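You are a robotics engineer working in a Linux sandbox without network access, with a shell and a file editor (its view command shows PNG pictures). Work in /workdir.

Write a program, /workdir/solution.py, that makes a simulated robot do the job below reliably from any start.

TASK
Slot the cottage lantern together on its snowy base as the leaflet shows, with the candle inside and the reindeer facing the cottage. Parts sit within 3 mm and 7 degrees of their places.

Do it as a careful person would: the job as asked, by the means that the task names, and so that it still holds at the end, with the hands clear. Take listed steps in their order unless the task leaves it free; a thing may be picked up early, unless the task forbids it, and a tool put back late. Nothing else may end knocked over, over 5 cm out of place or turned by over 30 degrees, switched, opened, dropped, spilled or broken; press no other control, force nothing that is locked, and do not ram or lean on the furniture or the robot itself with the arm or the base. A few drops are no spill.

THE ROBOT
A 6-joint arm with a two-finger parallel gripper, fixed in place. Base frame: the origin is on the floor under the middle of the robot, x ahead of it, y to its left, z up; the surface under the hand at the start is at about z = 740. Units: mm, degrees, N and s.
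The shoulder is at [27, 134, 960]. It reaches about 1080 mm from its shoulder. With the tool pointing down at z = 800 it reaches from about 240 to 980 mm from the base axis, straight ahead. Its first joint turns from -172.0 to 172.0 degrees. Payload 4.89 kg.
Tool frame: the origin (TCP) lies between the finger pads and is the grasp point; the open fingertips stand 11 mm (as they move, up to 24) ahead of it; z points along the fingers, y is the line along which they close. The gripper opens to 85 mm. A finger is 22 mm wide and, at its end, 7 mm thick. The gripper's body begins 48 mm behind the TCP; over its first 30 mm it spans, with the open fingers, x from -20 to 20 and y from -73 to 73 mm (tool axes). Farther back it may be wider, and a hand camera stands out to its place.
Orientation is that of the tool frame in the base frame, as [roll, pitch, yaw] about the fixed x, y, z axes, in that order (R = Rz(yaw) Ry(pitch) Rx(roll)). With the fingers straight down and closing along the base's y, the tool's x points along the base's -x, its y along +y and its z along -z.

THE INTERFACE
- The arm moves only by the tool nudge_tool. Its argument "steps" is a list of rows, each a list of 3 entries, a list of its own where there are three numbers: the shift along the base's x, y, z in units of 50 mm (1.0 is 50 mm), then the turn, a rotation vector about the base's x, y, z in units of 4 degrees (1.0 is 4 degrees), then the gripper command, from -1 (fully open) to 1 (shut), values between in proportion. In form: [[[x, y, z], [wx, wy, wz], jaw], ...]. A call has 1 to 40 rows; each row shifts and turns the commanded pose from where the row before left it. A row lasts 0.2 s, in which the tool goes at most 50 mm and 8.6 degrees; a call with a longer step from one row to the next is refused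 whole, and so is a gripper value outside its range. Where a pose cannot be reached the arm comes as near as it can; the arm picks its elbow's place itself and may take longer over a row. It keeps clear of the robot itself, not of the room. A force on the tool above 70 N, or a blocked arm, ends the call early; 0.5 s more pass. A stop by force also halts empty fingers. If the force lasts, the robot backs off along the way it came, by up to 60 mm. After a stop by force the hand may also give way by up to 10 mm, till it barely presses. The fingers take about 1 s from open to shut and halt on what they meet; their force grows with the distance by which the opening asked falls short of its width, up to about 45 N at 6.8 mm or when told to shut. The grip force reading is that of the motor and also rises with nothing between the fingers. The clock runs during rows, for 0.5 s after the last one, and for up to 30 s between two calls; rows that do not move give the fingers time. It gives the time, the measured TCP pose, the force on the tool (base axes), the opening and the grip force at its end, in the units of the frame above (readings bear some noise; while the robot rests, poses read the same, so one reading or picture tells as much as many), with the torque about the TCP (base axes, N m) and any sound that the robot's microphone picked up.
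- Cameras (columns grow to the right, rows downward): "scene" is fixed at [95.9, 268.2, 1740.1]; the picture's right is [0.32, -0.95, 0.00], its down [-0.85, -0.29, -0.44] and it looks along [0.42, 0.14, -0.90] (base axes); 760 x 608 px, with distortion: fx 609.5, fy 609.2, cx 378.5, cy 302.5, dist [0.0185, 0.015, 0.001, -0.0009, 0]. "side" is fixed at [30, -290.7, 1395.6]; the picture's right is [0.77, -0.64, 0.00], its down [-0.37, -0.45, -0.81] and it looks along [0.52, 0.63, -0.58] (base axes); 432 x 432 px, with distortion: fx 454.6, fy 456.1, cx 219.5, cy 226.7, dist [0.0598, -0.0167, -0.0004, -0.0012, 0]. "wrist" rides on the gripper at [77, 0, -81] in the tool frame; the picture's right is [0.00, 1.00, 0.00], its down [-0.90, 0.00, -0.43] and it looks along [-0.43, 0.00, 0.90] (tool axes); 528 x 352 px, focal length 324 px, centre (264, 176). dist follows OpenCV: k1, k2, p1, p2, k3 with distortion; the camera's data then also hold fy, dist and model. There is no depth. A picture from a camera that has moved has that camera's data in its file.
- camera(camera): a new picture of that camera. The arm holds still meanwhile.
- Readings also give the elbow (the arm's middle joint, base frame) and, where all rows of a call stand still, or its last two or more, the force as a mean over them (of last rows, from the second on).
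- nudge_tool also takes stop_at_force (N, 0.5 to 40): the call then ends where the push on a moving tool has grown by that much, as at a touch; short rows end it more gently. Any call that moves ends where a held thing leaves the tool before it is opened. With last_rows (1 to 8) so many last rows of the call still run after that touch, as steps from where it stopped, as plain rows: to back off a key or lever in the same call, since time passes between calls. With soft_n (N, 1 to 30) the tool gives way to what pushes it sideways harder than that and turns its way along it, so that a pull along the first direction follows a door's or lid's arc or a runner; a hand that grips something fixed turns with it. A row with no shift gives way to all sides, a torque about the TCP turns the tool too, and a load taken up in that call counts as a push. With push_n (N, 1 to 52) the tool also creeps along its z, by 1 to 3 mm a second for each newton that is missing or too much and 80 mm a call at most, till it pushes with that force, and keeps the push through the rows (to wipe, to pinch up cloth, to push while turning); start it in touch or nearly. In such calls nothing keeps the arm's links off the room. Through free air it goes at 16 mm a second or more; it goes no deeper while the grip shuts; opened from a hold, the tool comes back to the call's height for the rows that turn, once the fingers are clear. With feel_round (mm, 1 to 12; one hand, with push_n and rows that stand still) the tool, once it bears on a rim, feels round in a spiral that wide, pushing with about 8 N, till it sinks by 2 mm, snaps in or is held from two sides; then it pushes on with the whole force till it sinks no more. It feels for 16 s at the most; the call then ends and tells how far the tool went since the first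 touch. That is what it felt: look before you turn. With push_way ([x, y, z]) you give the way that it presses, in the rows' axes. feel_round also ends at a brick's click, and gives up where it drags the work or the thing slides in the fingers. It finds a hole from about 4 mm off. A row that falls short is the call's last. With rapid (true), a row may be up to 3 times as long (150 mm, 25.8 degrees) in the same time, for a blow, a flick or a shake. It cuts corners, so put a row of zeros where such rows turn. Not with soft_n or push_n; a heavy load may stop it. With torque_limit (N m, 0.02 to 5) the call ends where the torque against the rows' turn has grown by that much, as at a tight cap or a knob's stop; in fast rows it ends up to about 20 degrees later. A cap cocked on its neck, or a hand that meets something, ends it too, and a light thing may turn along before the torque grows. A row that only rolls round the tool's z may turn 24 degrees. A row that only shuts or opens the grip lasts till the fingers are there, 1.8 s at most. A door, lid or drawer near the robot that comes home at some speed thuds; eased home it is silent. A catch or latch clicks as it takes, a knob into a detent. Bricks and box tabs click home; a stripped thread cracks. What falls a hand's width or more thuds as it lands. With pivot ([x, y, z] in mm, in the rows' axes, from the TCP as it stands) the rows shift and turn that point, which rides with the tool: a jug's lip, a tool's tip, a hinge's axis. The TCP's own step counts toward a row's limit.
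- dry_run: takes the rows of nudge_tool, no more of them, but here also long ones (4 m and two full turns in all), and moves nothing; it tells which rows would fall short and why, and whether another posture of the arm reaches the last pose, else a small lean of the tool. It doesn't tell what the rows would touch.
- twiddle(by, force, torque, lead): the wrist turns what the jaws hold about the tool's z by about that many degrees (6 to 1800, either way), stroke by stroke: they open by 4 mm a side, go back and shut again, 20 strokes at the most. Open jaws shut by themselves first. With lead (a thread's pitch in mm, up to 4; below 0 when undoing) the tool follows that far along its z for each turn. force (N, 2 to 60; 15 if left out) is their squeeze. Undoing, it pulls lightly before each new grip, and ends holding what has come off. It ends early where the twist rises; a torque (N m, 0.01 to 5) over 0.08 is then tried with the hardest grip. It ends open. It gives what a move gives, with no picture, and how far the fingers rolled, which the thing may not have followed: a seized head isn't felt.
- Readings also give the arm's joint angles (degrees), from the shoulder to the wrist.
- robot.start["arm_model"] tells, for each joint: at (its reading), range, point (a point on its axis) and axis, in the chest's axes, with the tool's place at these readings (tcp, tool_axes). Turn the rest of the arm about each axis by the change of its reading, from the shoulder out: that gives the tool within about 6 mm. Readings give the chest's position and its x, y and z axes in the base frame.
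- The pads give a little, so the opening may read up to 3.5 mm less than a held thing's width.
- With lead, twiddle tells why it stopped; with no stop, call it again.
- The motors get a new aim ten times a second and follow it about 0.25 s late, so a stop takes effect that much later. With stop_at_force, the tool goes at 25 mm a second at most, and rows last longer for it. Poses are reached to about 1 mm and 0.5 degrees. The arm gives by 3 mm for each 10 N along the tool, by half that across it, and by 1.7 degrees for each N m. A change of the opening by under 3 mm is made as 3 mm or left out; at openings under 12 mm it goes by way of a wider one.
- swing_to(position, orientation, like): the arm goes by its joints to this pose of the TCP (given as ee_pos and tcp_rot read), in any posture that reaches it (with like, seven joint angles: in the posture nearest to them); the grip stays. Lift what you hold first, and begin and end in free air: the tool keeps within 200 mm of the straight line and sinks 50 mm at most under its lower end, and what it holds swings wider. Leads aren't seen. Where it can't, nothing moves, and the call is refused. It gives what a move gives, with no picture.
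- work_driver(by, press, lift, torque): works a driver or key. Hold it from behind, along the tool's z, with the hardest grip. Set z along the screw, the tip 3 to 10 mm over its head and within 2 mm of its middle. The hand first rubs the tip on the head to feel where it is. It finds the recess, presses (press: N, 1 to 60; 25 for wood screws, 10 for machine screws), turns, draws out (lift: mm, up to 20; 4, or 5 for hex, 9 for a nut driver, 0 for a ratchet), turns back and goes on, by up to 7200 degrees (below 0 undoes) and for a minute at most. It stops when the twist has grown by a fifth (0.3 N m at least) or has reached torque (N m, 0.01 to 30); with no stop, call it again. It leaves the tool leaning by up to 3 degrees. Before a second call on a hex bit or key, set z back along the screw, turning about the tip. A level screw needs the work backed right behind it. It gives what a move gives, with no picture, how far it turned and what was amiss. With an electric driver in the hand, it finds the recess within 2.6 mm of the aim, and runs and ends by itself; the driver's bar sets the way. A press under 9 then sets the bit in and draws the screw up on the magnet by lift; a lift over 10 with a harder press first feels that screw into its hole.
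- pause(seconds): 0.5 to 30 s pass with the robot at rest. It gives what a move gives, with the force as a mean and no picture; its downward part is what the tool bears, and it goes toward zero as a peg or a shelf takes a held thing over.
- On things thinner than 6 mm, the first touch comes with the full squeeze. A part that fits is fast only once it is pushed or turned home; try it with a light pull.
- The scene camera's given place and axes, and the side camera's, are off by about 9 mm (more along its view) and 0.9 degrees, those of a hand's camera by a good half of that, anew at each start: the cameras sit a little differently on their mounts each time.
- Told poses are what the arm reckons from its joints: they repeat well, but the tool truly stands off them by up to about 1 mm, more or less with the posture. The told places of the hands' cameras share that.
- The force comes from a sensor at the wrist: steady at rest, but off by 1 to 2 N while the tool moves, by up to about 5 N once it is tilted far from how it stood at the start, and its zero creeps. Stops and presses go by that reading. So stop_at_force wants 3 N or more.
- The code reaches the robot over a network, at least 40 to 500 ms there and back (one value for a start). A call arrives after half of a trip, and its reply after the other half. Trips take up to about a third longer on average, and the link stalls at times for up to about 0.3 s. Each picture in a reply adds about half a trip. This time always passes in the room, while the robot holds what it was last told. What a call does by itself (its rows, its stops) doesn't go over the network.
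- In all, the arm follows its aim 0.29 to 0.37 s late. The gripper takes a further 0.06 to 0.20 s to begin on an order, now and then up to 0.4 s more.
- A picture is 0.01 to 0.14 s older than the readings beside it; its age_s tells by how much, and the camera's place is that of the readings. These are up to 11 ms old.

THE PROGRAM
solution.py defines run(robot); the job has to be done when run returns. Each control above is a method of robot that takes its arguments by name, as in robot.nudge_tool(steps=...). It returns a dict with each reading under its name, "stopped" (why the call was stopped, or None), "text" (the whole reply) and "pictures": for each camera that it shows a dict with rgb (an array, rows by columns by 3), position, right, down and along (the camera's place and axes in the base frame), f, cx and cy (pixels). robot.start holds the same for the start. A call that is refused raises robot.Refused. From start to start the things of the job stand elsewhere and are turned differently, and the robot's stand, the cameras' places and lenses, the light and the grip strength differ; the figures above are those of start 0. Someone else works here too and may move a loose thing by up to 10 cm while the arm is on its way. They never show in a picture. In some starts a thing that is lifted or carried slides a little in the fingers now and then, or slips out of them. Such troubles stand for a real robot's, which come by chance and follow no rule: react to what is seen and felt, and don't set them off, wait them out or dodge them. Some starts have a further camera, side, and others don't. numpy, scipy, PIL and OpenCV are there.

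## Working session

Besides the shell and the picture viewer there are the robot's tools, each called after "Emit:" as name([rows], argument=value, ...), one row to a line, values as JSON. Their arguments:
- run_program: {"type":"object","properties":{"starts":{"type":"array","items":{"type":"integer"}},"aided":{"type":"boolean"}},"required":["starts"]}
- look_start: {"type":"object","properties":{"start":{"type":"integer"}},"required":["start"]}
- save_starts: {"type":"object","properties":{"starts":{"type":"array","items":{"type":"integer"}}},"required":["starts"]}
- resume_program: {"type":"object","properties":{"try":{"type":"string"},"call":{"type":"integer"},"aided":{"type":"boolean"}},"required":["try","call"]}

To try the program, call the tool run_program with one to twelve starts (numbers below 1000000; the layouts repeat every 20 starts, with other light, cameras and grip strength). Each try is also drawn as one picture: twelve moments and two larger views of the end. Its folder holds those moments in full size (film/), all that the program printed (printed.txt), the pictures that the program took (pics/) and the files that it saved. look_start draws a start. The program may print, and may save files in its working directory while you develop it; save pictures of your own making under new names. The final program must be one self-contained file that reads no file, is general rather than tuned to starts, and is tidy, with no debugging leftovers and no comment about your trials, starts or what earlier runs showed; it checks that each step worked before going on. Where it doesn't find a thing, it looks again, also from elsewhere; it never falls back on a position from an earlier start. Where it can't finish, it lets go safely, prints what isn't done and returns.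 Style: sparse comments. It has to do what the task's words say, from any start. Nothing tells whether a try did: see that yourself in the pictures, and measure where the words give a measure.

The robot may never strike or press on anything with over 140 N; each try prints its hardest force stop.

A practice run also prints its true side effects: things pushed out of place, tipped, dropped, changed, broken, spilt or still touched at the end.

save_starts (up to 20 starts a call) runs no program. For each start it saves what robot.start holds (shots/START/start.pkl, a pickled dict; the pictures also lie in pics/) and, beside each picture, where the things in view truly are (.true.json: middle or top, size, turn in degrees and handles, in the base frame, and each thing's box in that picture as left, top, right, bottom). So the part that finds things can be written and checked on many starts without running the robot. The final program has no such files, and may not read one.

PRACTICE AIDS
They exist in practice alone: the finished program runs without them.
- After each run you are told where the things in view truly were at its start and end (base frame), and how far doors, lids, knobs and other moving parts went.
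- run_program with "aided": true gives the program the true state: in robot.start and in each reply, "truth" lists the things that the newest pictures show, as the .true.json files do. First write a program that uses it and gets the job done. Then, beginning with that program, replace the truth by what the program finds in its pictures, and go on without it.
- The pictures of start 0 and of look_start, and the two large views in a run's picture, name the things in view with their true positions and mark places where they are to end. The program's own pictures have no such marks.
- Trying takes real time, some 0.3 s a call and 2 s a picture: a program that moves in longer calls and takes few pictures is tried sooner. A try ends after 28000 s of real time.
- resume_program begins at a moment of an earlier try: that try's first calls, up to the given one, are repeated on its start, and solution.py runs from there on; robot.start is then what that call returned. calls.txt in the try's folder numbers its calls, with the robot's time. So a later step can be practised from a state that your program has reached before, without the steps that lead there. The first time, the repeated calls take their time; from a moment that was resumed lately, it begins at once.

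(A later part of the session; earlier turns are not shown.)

View /workdir/v/scenes0.jpg

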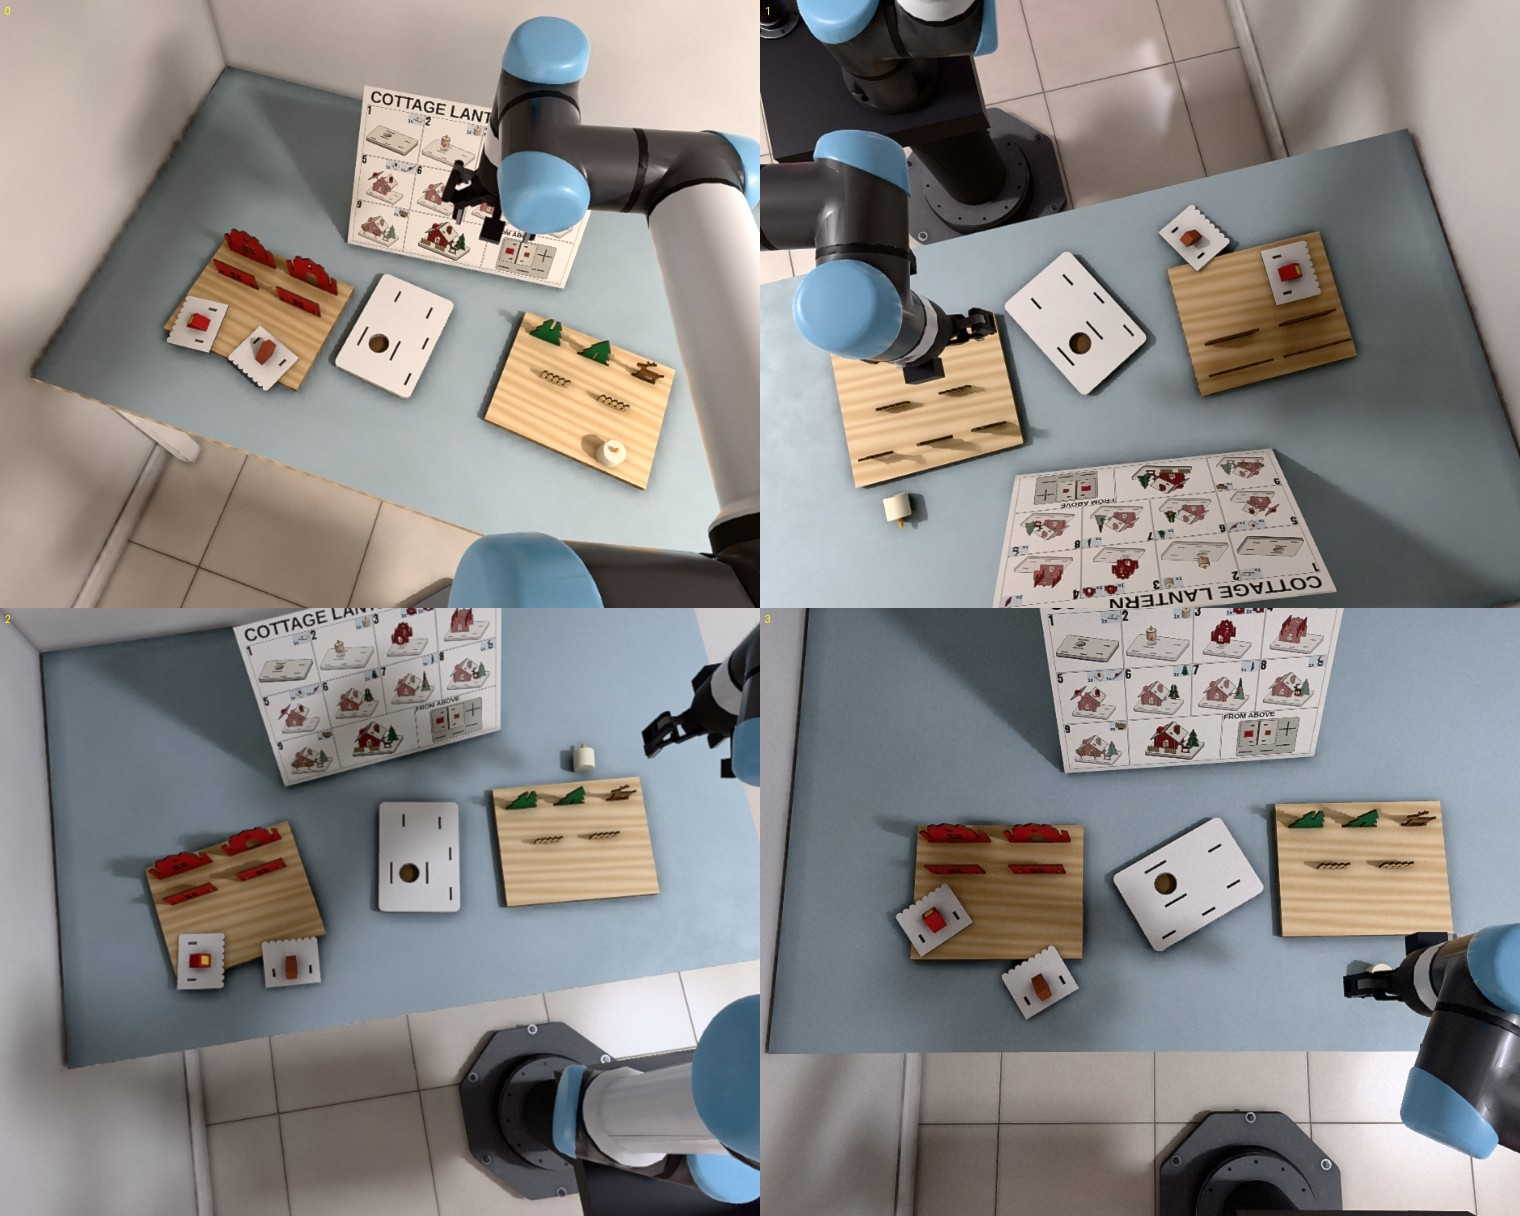

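View /workdir/v/scenes2.jpg

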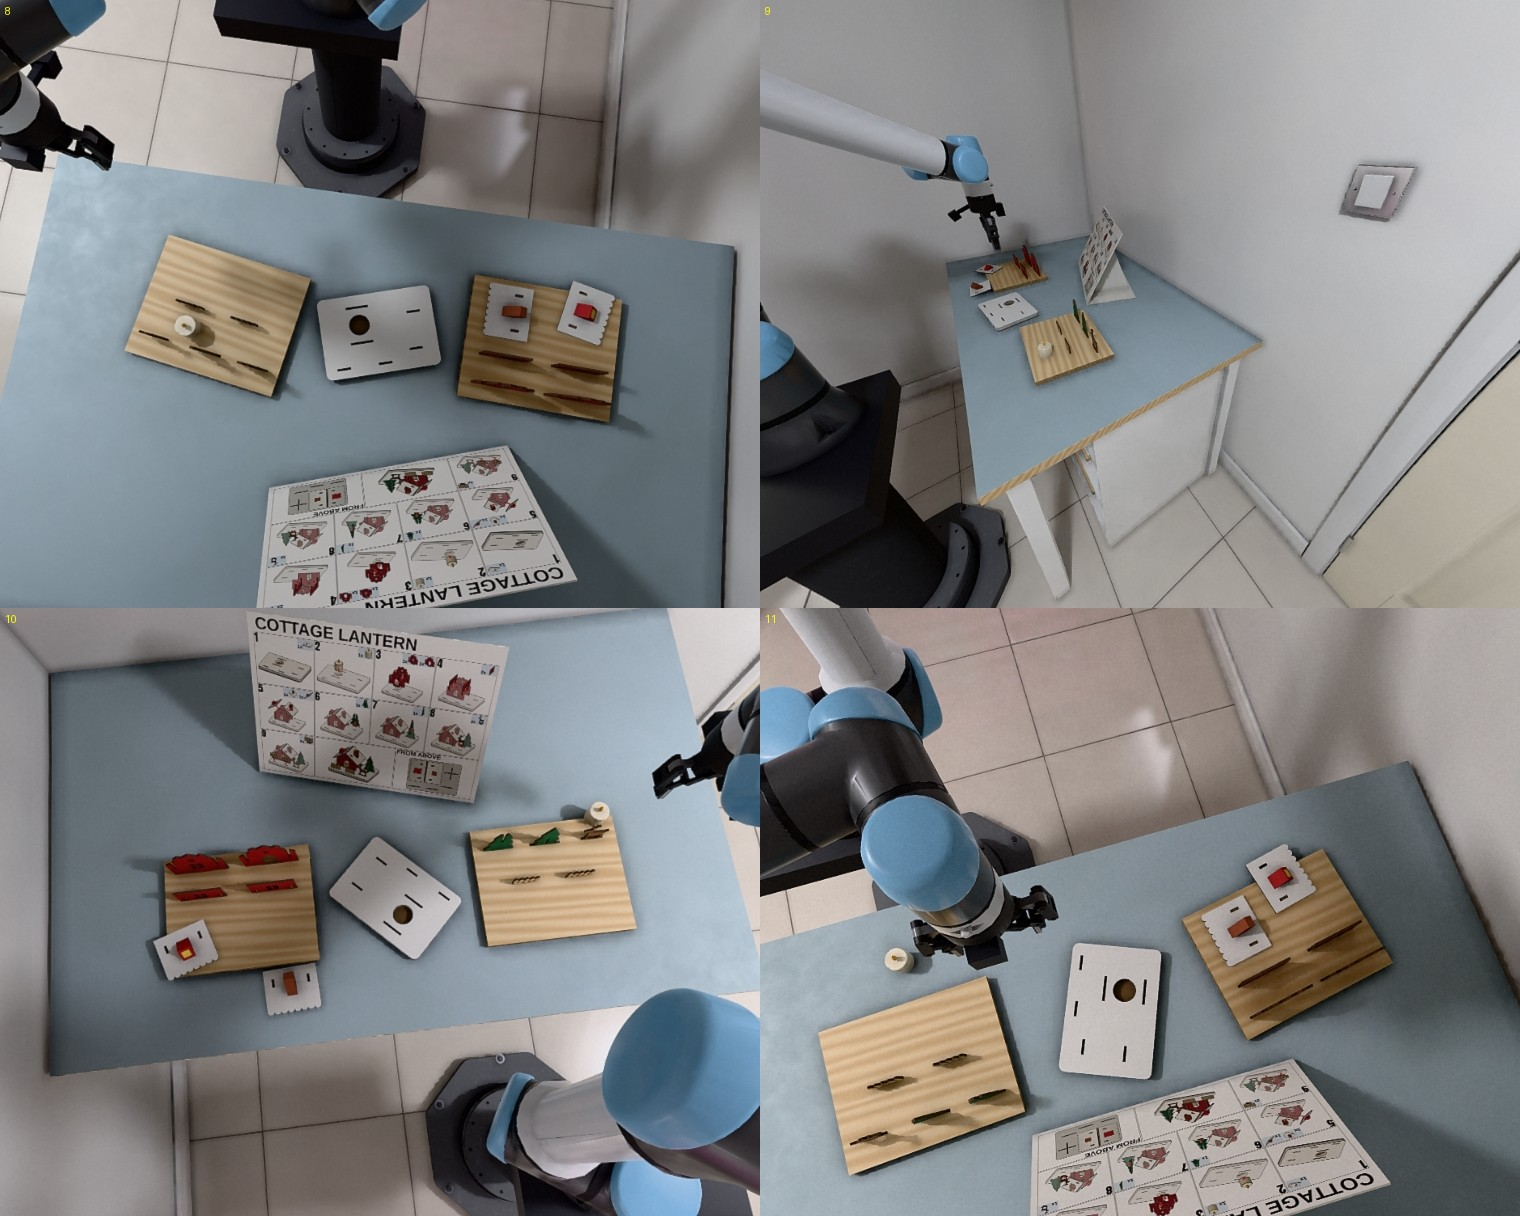

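View /workdir/v/scenes1.jpg

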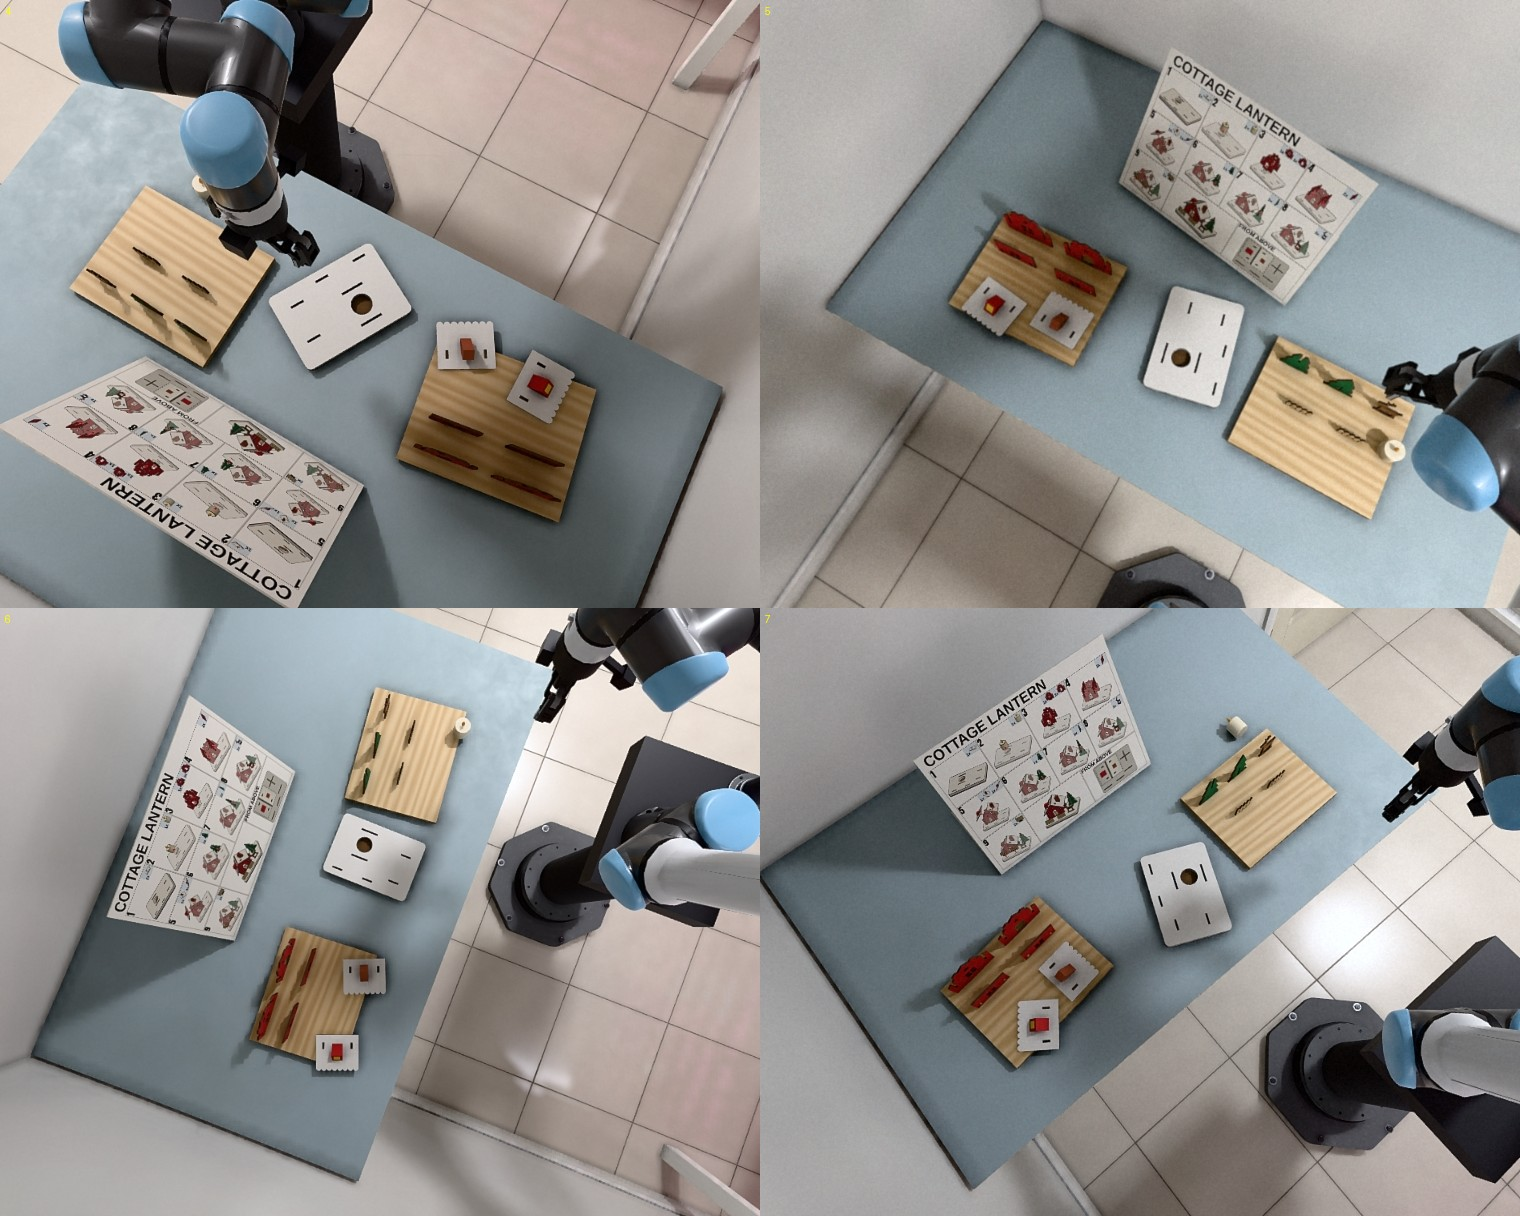

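View /workdir/v/scenes3.jpg

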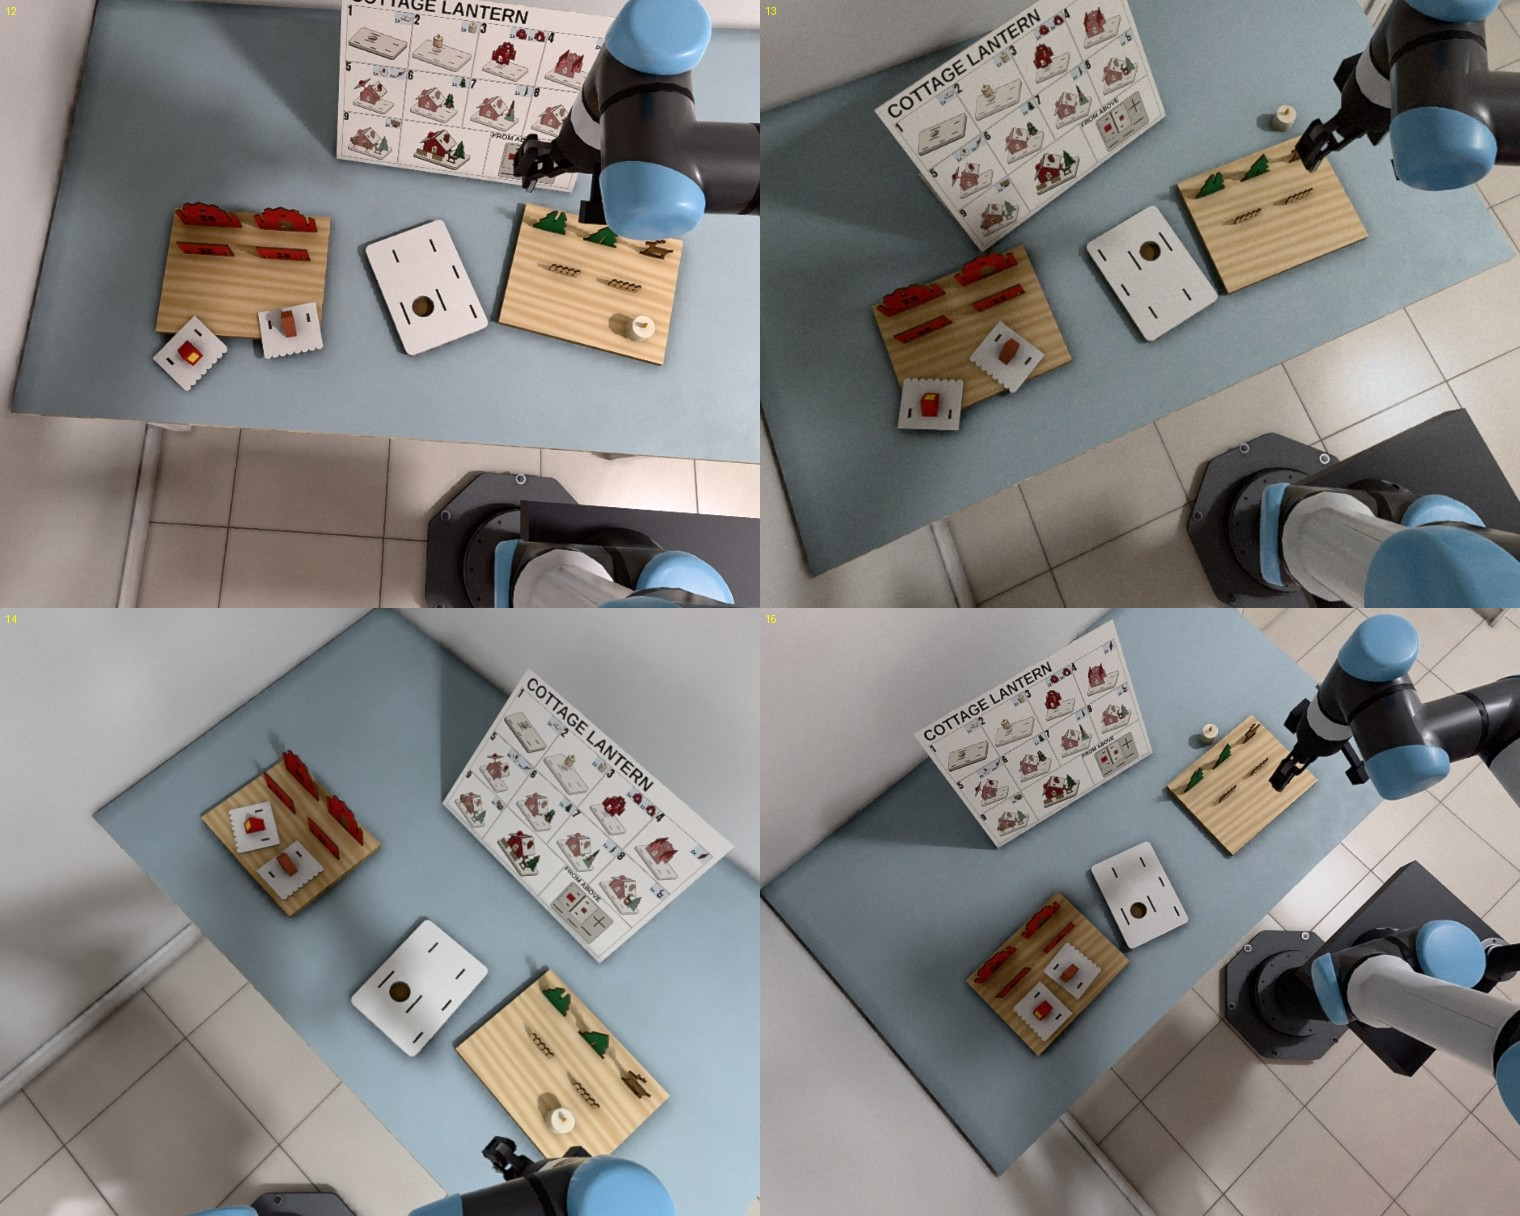

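View /workdir/v/scenes4.jpg

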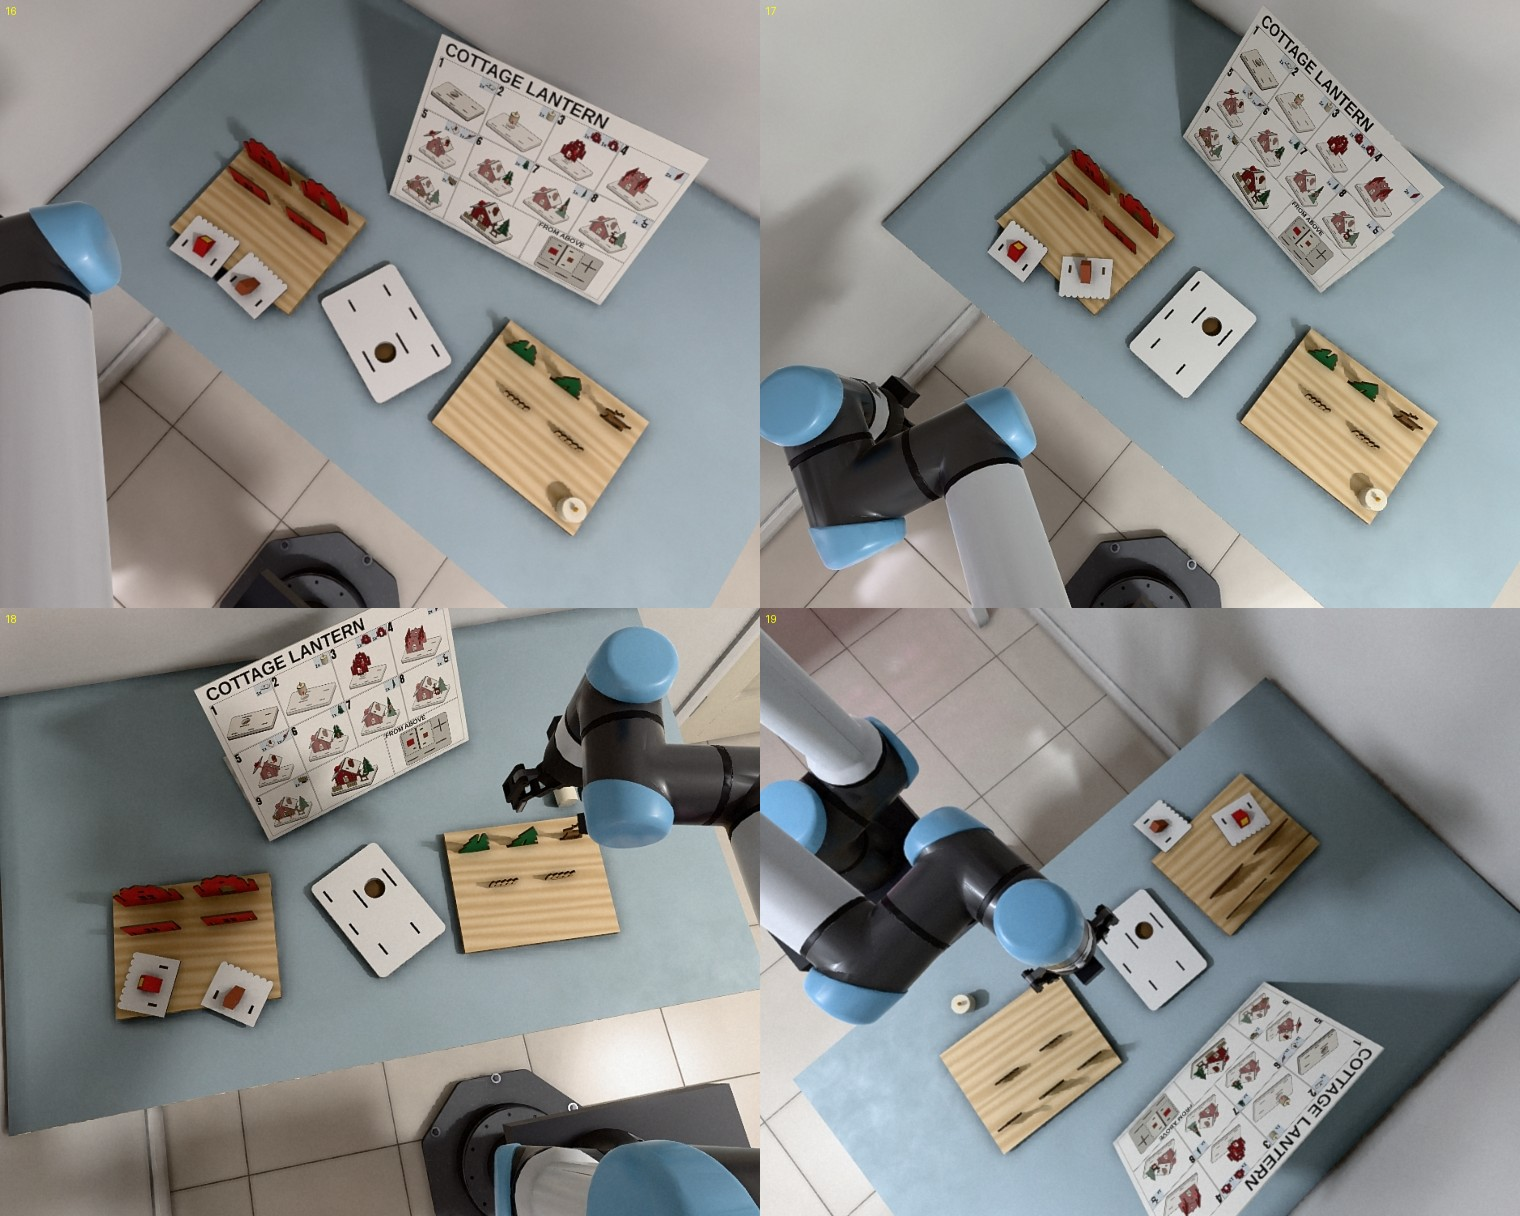

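```bash
cd /workdir && mkdir -p dev && cat > dev/lib0.py <<'EOF'
import numpy as np, cv2, pickle
from scipy.spatial.transform import Rotation as Rot

def rpy(r): return Rot.from_euler('xyz', r, degrees=True).as_matrix()
def unit(v):
    v=np.asarray(v,float); return v/np.linalg.norm(v)
def Rz(a): return Rot.from_euler('z',a,degrees=True).as_matrix()
def Ry(a): return Rot.from_euler('y',a,degrees=True).as_matrix()
def Rx(a): return Rot.from_euler('x',a,degrees=True).as_matrix()
DOWN=np.diag([-1.,1.,-1.])
CAM_P=np.array([77.,0,-81.3])
CAM_R=np.array([[0,1,0],[-0.9022,0,-0.4314],[-0.4314,0,0.9022]]).T

class Arm:
    def __init__(s,robot):
        s.r=robot; s.jaw=-1.; s.log=[]; s.take(robot.start)
    def take(s,d):
        s.d=d; s.p=np.array(d['ee_pos'],float); s.R=rpy(d['tcp_rot']); return d
    def rows(s,p,R,step=40,turn=7,p0=None,R0=None):
        p0=s.p if p0 is None else p0; R0=s.R if R0 is None else R0
        dp=np.asarray(p,float)-p0; w=np.degrees(Rot.from_matrix(R@R0.T).as_rotvec())
        n=int(max(1,np.ceil(np.linalg.norm(dp)/step),np.ceil(np.linalg.norm(w)/turn)))
        return [[list(map(float,dp/n/50)),list(map(float,w/n/4)),s.jaw]]*n
    def go(s,p,R=None,step=40,turn=7,**k):
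        R=s.R if R is None else R
        rows=s.rows(p,R,step,turn)
        while rows:
            d=s.take(s.r.nudge_tool(steps=rows[:40],**k)); rows=rows[40:]
            if d['stopped']: print('stopped',d['stopped']); break
        return d
    def err(s,p,R):
        return np.round(s.p-p,2), np.round(np.degrees(Rot.from_matrix(s.R@R.T).as_rotvec()),2)
    def look(s,eye,at,up):
        z=unit(np.array(at,float)-eye); x=unit(np.cross(z,up)); y=np.cross(z,x)
        R=np.array([x,y,z]).T@CAM_R.T
        return np.array(eye,float)-R@CAM_P,R
    def snap(s,tag,cam='wrist'):
        d=s.r.camera(camera=cam); pic=d['pictures'][cam]
        s.log.append(dict(tag=tag,pic=pic,p=s.p,R=s.R,truth=d.get('truth'),q=d.get('joint angles')))
        return pic
EOF
cat > dev/e1.py <<'EOF'
def run(robot):
    a=Arm(robot)
    print(robot.start.keys()); print(robot.start['truth'][:2])
    d=a.go(a.p+[-100,0,0],DOWN); print(d['text']); print(d.keys(), d['pictures'].keys())
    d=robot.camera(camera='wrist'); print(d['text']); print(d.keys())
    n=Rz(5)@unit([-0.89,0,0.45]); u=Rz(5)@unit([0.45,0,0.89]); r=Rz(5)@np.array([0,-1.,0])
    c=np.array([762,320,873.])
    for j,(du,dr) in enumerate([(0,0),(60,-100),(60,0),(60,100),(-20,100),(-20,0),(-20,-100),(-95,-100),(-95,0),(-95,100)]):
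        at=c+du*u+dr*r
        dist=300 if j==0 else 165
        eye=at+dist*unit(n+[0,0,0.25])
        p,R=a.look(eye,at,np.array([0,0,-1.]))
        if j==0: a.go([420,320,1070],DOWN)
        a.go(p,R); print(j,np.round(p),a.err(p,R),a.d['joint angles'],a.d['clock'])
        a.snap('leaf')
    pickle.dump(a.log,open('log.pkl','wb'))
EOF
cat dev/lib0.py dev/e1.py > solution.py
python3 - <<'EOF'
exec(open('/workdir/dev/lib0.py').read())
n=Rz(5)@unit([-0.89,0,0.45]); u=Rz(5)@unit([0.45,0,0.89]); r=Rz(5)@np.array([0,-1.,0])
c=np.array([762,320,873.])
for j,(du,dr) in enumerate([(0,0),(60,-100),(-95,0)]):
    at=c+du*u+dr*r
    eye=at+(300 if j==0 else 165)*unit(n+[0,0,0.25])
    p,R=Arm.look(None,eye,at,np.array([0,0,-1.]))
    print(eye.round(),p.round(),R.round(2), (p-c)@n)
EOF
```

```text
[ 527.  299. 1058.] [ 632.  309. 1020.] [[-0.89 -0.09  0.44]
 [-0.08  1.    0.04]
 [-0.44  0.   -0.9 ]] 182.8976797752891
[ 651.  411. 1028.] [756. 420. 990.] [[-0.89 -0.09  0.44]
 [-0.08  1.    0.04]
 [-0.44  0.   -0.9 ]] 50.531705631629464
[590. 305. 890.] [695. 314. 851.] [[-0.89 -0.09  0.44]
 [-0.08  1.    0.04]
 [-0.44  0.   -0.9 ]] 50.53170563162946
```

Emit:
run_program(starts=[0], aided=true)

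```text
start 0: the program ran to its end; ended at 20 s after 23 calls; force stops 0; side effects: none; picture: runs/003_start0/film.png
truly, at the start (base frame, mm): snowy base middle [521.0, 375.0, 748.0], turned -8.0 degrees; battery candle middle [424.0, -18.0, 781.0], turned -146.0 degrees; door gable middle [565.0, 549.0, 796.0], turned -97.0 degrees; window gable middle [580.0, 678.0, 796.0], turned -97.0 degrees; side wall middle [529.0, 684.0, 772.0], turned -97.0 degrees; side wall middle [513.0, 555.0, 772.0], turned -97.0 degrees; dormer roof middle [424.0, 715.0, 766.0], turned -86.0 degrees; chimney roof middle [400.0, 578.0, 772.0], turned 158.0 degrees; tabbed fir half middle [594.0, 120.0, 787.0], turned -96.0 degrees; pointed fir half middle [585.0, 33.0, 789.0], turned -96.0 degrees; reindeer middle [576.0, -52.0, 783.0], turned -96.0 degrees; picket fence middle [520.0, 90.0, 764.0], turned -96.0 degrees; picket fence middle [510.0, -10.0, 764.0], turned -96.0 degrees; cottage lantern leaflet middle [791.0, 323.0, 873.0], turned -85.0 degrees; garden board middle [515.0, 40.0, 747.0], turned -96.0 degrees
truly, at the end (base frame, mm): snowy base middle [521.0, 375.0, 748.0], turned -8.0 degrees; battery candle middle [424.0, -18.0, 781.0], turned -146.0 degrees; door gable middle [565.0, 549.0, 796.0], turned -97.0 degrees; window gable middle [580.0, 678.0, 796.0], turned -97.0 degrees; side wall middle [529.0, 684.0, 772.0], turned -97.0 degrees; side wall middle [513.0, 555.0, 772.0], turned -97.0 degrees; dormer roof middle [424.0, 715.0, 766.0], turned -86.0 degrees; chimney roof middle [400.0, 578.0, 772.0], turned 158.0 degrees; tabbed fir half middle [594.0, 120.0, 787.0], turned -96.0 degrees; pointed fir half middle [585.0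, 33.0, 789.0], turned -96.0 degrees; reindeer middle [576.0, -52.0, 783.0], turned -96.0 degrees; picket fence middle [520.0, 90.0, 764.0], turned -96.0 degrees; picket fence middle [510.0, -10.0, 764.0], turned -96.0 degrees; cottage lantern leaflet middle [791.0, 323.0, 873.0], turned -85.0 degrees; garden board middle [515.0, 40.0, 747.0], turned -96.0 degrees
dict_keys(['stopped', 'text', 'clock', 'ee_pos', 'tcp_rot', 'force', 'ft_torque', 'width', 'gripper_force', 'joint angles', 'elbow', 'chest position', 'chest axes', 'truth', 'pictures', 'arm_model'])
[{'name': 'snowy base', 'centre': [521.0, 375.0, 748.0], 'size': [204.0, 144.0, 16.0], 'yaw': -8.0, 'tilt': 0, 'foot_top_z': [740.0, 756.0]}, {'name': 'battery candle', 'centre': [424.0, -18.0, 781.0], 'size': [36.0, 36.0, 52.0], 'yaw': -146.0, 'tilt': 0, 'foot_top_z': [755.0, 807.0]}]
clock: 1.4
ee_pos: [478.1, 264.9, 1070.2]
tcp_rot: [-180.0, 0.2, 180.0]
force: [0.3, 0.5, 0.3]
ft_torque: [-0.07, 0.05, 0.0]
width: 85.1
gripper_force: 0.1
joint angles: [16.7, -1.2, 0.0, 102.0, 100.9, 90.1, 16.7]
elbow: [48.9, 4.1, 1385.1]
joints allow a turn about the tool's z of: [150.0, -190.0]
chest position: [0.0, -0.0, 960.0]
chest axes: [[1.0, 0.0, 0.0], [0.0, 1.0, 0.0], [0.0, 0.0, 1.0]]
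dict_keys(['stopped', 'text', 'clock', 'ee_pos', 'tcp_rot', 'force', 'ft_torque', 'width', 'gripper_force', 'joint angles', 'elbow', "joints allow a turn about the tool's z of", 'chest position', 'chest axes', 'truth', 'pictures']) dict_keys([])
taken
dict_keys(['stopped', 'text', 'taken', 'truth', 'pictures'])
0 [ 632.  309. 1020.] (array([ 0.75, -1.  ,  0.04]), array([-0.04,  0.48,  0.  ])) [18.6, 13.5, 0.0, 103.6, 142.2, 95.9, 12.3] 4.9
1 [756. 420. 990.] (array([ 0.15,  0.27, -0.29]), array([ 0.08,  0.09, -0.06])) [24.1, 35.9, 0.0, 75.0, 135.9, 98.3, 17.4] 7.0
2 [764. 320. 990.] (array([ 0.03, -0.11,  1.01]), array([-0.07, -0.22,  0.06])) [16.0, 30.2, 0.0, 84.6, 140.8, 95.0, 9.8] 8.7
3 [773. 221. 990.] (array([ 0.11,  0.01, -0.89]), array([-0.07, -0.22,  0.06])) [7.2, 26.5, 0.0, 90.8, 143.7, 91.0, 1.9] 10.3
4 [737. 217. 918.] (array([ 0.48, -0.44,  0.9 ]), array([0.26, 0.11, 0.03])) [7.1, 27.5, 0.0, 101.1, 154.8, 90.6, 1.9] 11.8
5 [728. 317. 918.] (array([-0.51,  0.54, -0.  ]), array([-0.19,  0.07,  0.01])) [16.8, 31.2, 0.0, 95.0, 151.9, 95.3, 10.4] 13.4
6 [720. 417. 918.] (array([0.11, 0.42, 0.1 ]), array([-0.19,  0.07,  0.01])) [25.2, 36.4, 0.0, 85.8, 146.9, 98.9, 18.1] 14.9
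7 [686. 414. 851.] (array([-0.58, -0.43, -0.47]), array([0.36, 0.02, 0.08])) [26.0, 38.5, 0.0, 94.4, 157.8, 98.8, 19.1] 16.4
8 [695. 314. 851.] (array([ 0.8 , -0.81,  0.73]), array([ 0.02, -0.21,  0.1 ])) [17.2, 34.0, 0.0, 103.1, 163.1, 95.4, 10.9] 17.9
9 [703. 214. 851.] (array([-0.31,  0.61, -0.17]), array([-0.02,  0.19, -0.3 ])) [7.6, 30.8, 0.0, 109.2, 166.1, 91.2, 2.5] 19.5
```

```bash
cd /workdir && ls runs/003_start0 runs/003_start0/pics && head -5 runs/003_start0/calls.txt | cut -c1-300 && python3 -c "
import pickle,numpy as np,cv2
L=pickle.load(open('runs/003_start0/log.pkl','rb'))
im=[l['pic']['rgb'][::-1,::-1] for l in L]
g=np.vstack([np.hstack([im[1],im[2],im[3]]),np.hstack([im[6],im[5],im[4]]),np.hstack([im[7],im[8],im[9]])])
cv2.imwrite('v/a.png',g[:,:,::-1])
"
```

```text
runs/003_start0:
calls.txt
film
film.png
log.pkl
pics
printed.txt
solution.py

runs/003_start0/pics:
000_scene.json
000_scene.png
000_side.json
000_side.png
000_wrist.json
000_wrist.png
002_wrist.json
002_wrist.png
005_wrist.json
005_wrist.png
008_wrist.json
008_wrist.png
010_wrist.json
010_wrist.png
013_wrist.json
013_wrist.png
015_wrist.json
015_wrist.png
017_wrist.json
017_wrist.png
019_wrist.json
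019_wrist.png
022_wrist.json
022_wrist.png
024_wrist.json
024_wrist.png
026_wrist.json
026_wrist.png
1 1.4 s nudge_tool
2 1.5 s camera
3 2.9 s nudge_tool
4 4.9 s nudge_tool
5 5.0 s camera
```

View /workdir/v/a.png

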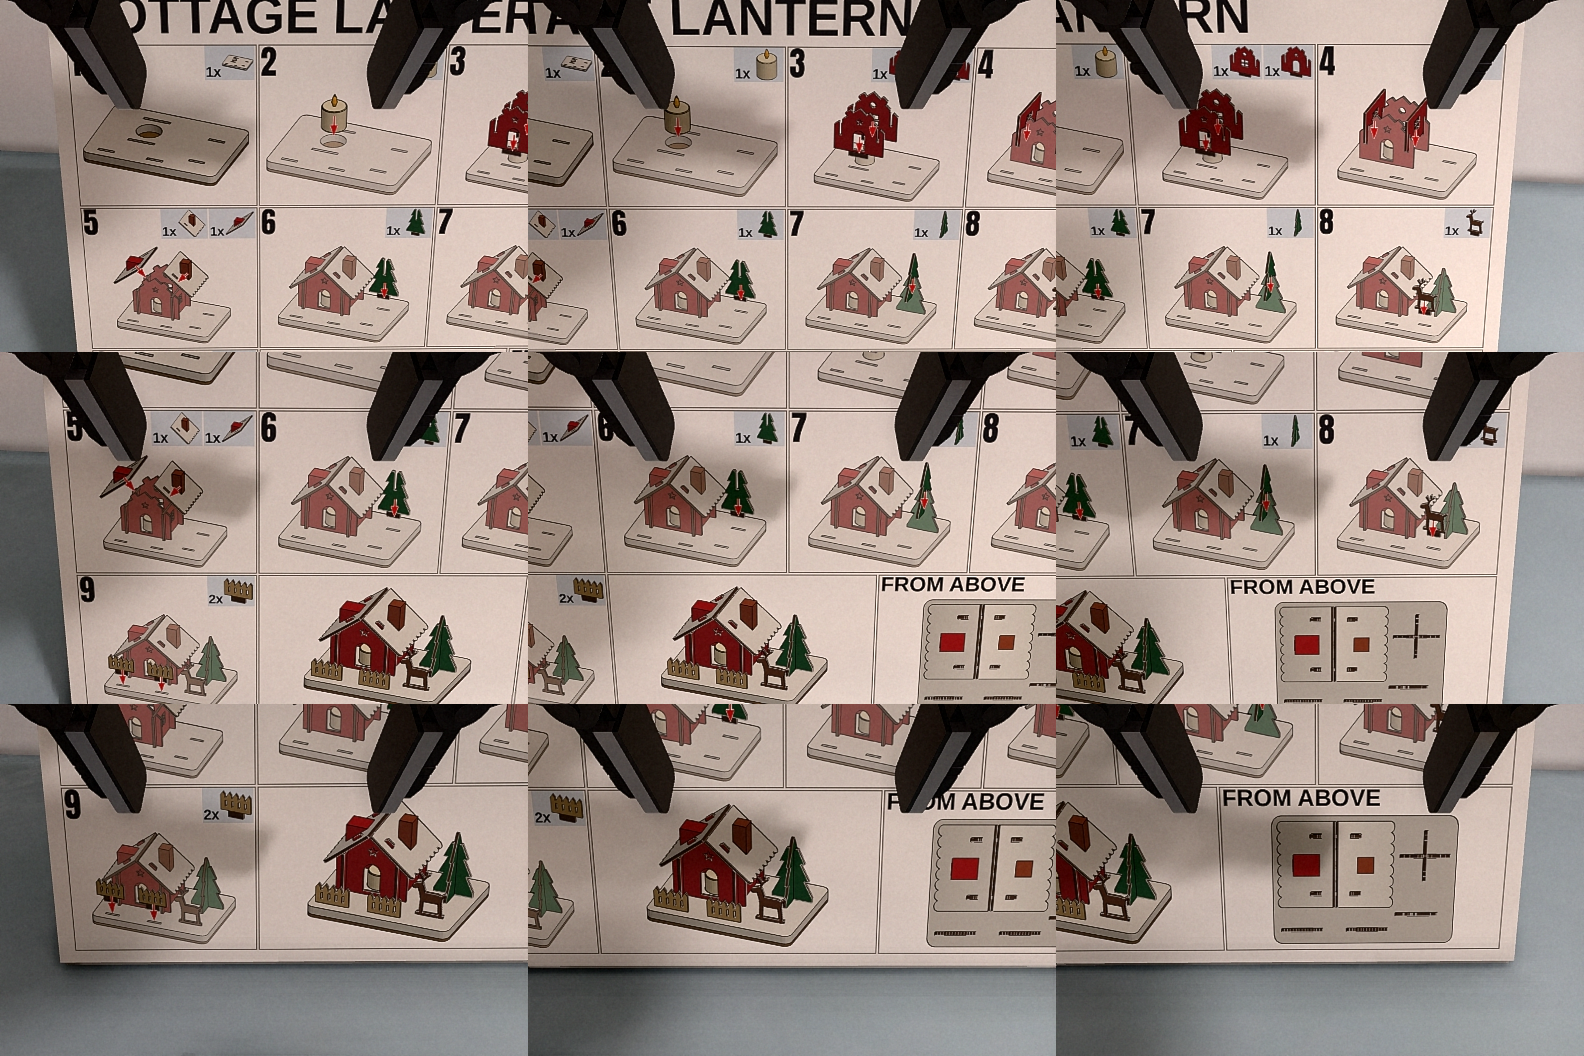

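```bash
cd /workdir && python3 -c "
import pickle,numpy as np,cv2
L=pickle.load(open('runs/003_start0/log.pkl','rb'))
im=[l['pic']['rgb'][::-1,::-1] for l in L]
def c(i,x,y,w=175,h=150): return cv2.resize(im[i][y:y+h,x:x+w],None,fx=3,fy=3,interpolation=cv2.INTER_CUBIC)
g=np.vstack([np.hstack([c(2,262,48),c(3,262,48),c(1,85,200)]),np.hstack([c(8,120,92),c(9,215,100),c(9,260,100)])])
cv2.imwrite('v/a.png',g[:,:,::-1])
"
```

```text
(no output)
```

View /workdir/v/a.png

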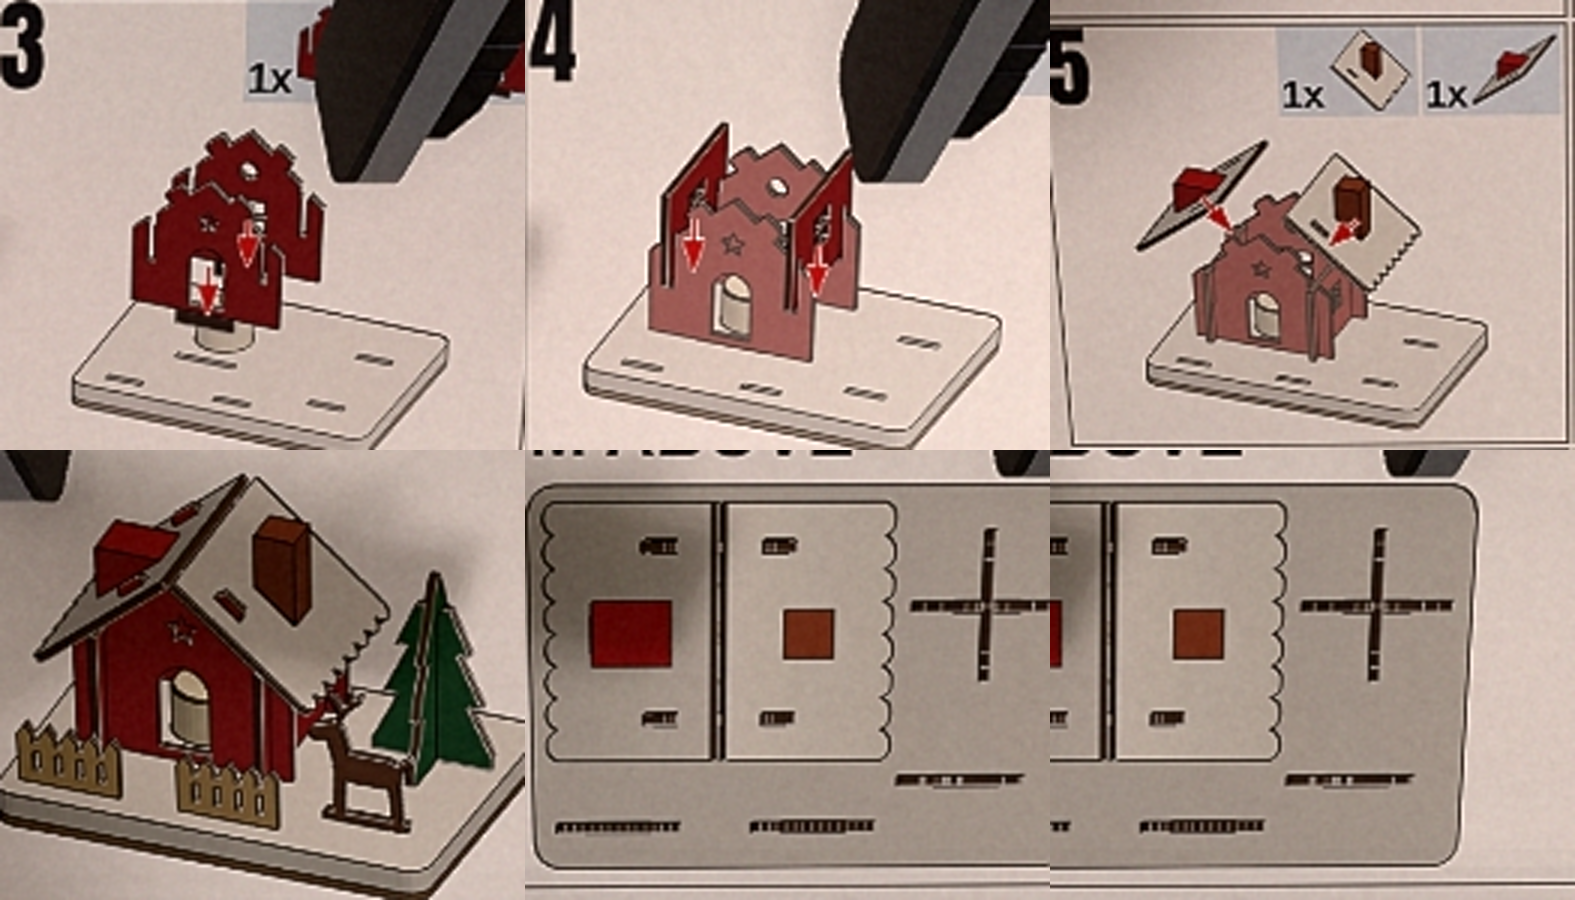

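```bash
cd /workdir && cat > dev/e2.py <<'EOF'
def run(robot):
    a=Arm(robot)
    def view(tag,at,dist,az,el,up=None):
        at=np.array(at,float)
        dirv=np.array([np.cos(np.radians(el))*np.cos(np.radians(az)),np.cos(np.radians(el))*np.sin(np.radians(az)),-np.sin(np.radians(el))])
        h=np.array([np.cos(np.radians(az)),np.sin(np.radians(az)),0])
        p,R=a.look(at-dist*dirv,at,-(h*np.sin(np.radians(el))+np.array([0,0,1.])*np.cos(np.radians(el))))
        if np.linalg.norm(p-a.p)>60 and a.p[2]<900: a.go([a.p[0],a.p[1],905])
        if p[2]<900: a.go([p[0],p[1],905],R)
        a.go(p,R); print(tag,np.round(p),a.err(p,R),a.d['joint angles'])
        a.snap(tag)
    a.go([480,340,1000],DOWN)
    B=np.array([521,375,756.])
    for az,el,d in [(-8,64.5,260),(-8,90,230),(82,90,230),(82,64.5,230),(-98,64.5,230),(-98,90,230),(-8,50,230),(37,75,200),(-53,75,200)]:
        view('base',B,d,az,el)
    for off in [(-45,18),(55,20),(55,-40),(-45,-45)]:
        view('basec',B+Rz(-8)@np.array([off[0],off[1],0]),150,-8,90)
    # fine positioning
    p=a.p.copy()+[3,3,10]; R=a.R.copy()
    for i in range(6):
        a.go(p,R); print('fine',a.err(p,R))
    for i in range(3):
        a.take(robot.pause(seconds=0.5)); print('pause',a.err(p,R))
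    for i in range(8):
        a.take(robot.nudge_tool(steps=[[[0.2/50,0,0],[0,0,0],-1]])); print('step',a.err(p,R))
    for i in range(3):
        a.take(robot.nudge_tool(steps=[[[0,0,0],[0,0,0],-1]])); print('zero',a.err(p,R))
    for tag,c in [('chim',[400,578,765]),('dorm',[424,715,765])]:
        for az,el in [(0,90),(0,55),(60,55),(-60,55),(90,90),(120,55),(-110,55)]:
            view(tag,c,170,az,el)
    for tag,c in [('wall',[513,555,778]),('wall',[529,684,778])]:
        view(tag,c,210,-7,40)
    for tag,c in [('wing',[580,678,810]),('door',[565,549,810])]:
        view(tag,c,175,-7,35); view(tag,c,175,-7,22); view(tag,c,200,30,40);view(tag,c,200,83,64.5)
    for tag,c in [('tfir',[594,120,795]),('pfir',[585,33,795]),('deer',[576,-52,790]),('fence',[520,90,770])]:
        view(tag,c,165,-6,30); view(tag,c,180,84,64.5)
    view('candle',[424,-18,781],170,0,45); view('candle',[424,-18,781],170,0,90)
    a.go([a.p[0],a.p[1],950])
    pickle.dump(a.log,open('log.pkl','wb'))
EOF
cat dev/lib0.py dev/e2.py > solution.py
```

```text
(no output)
```

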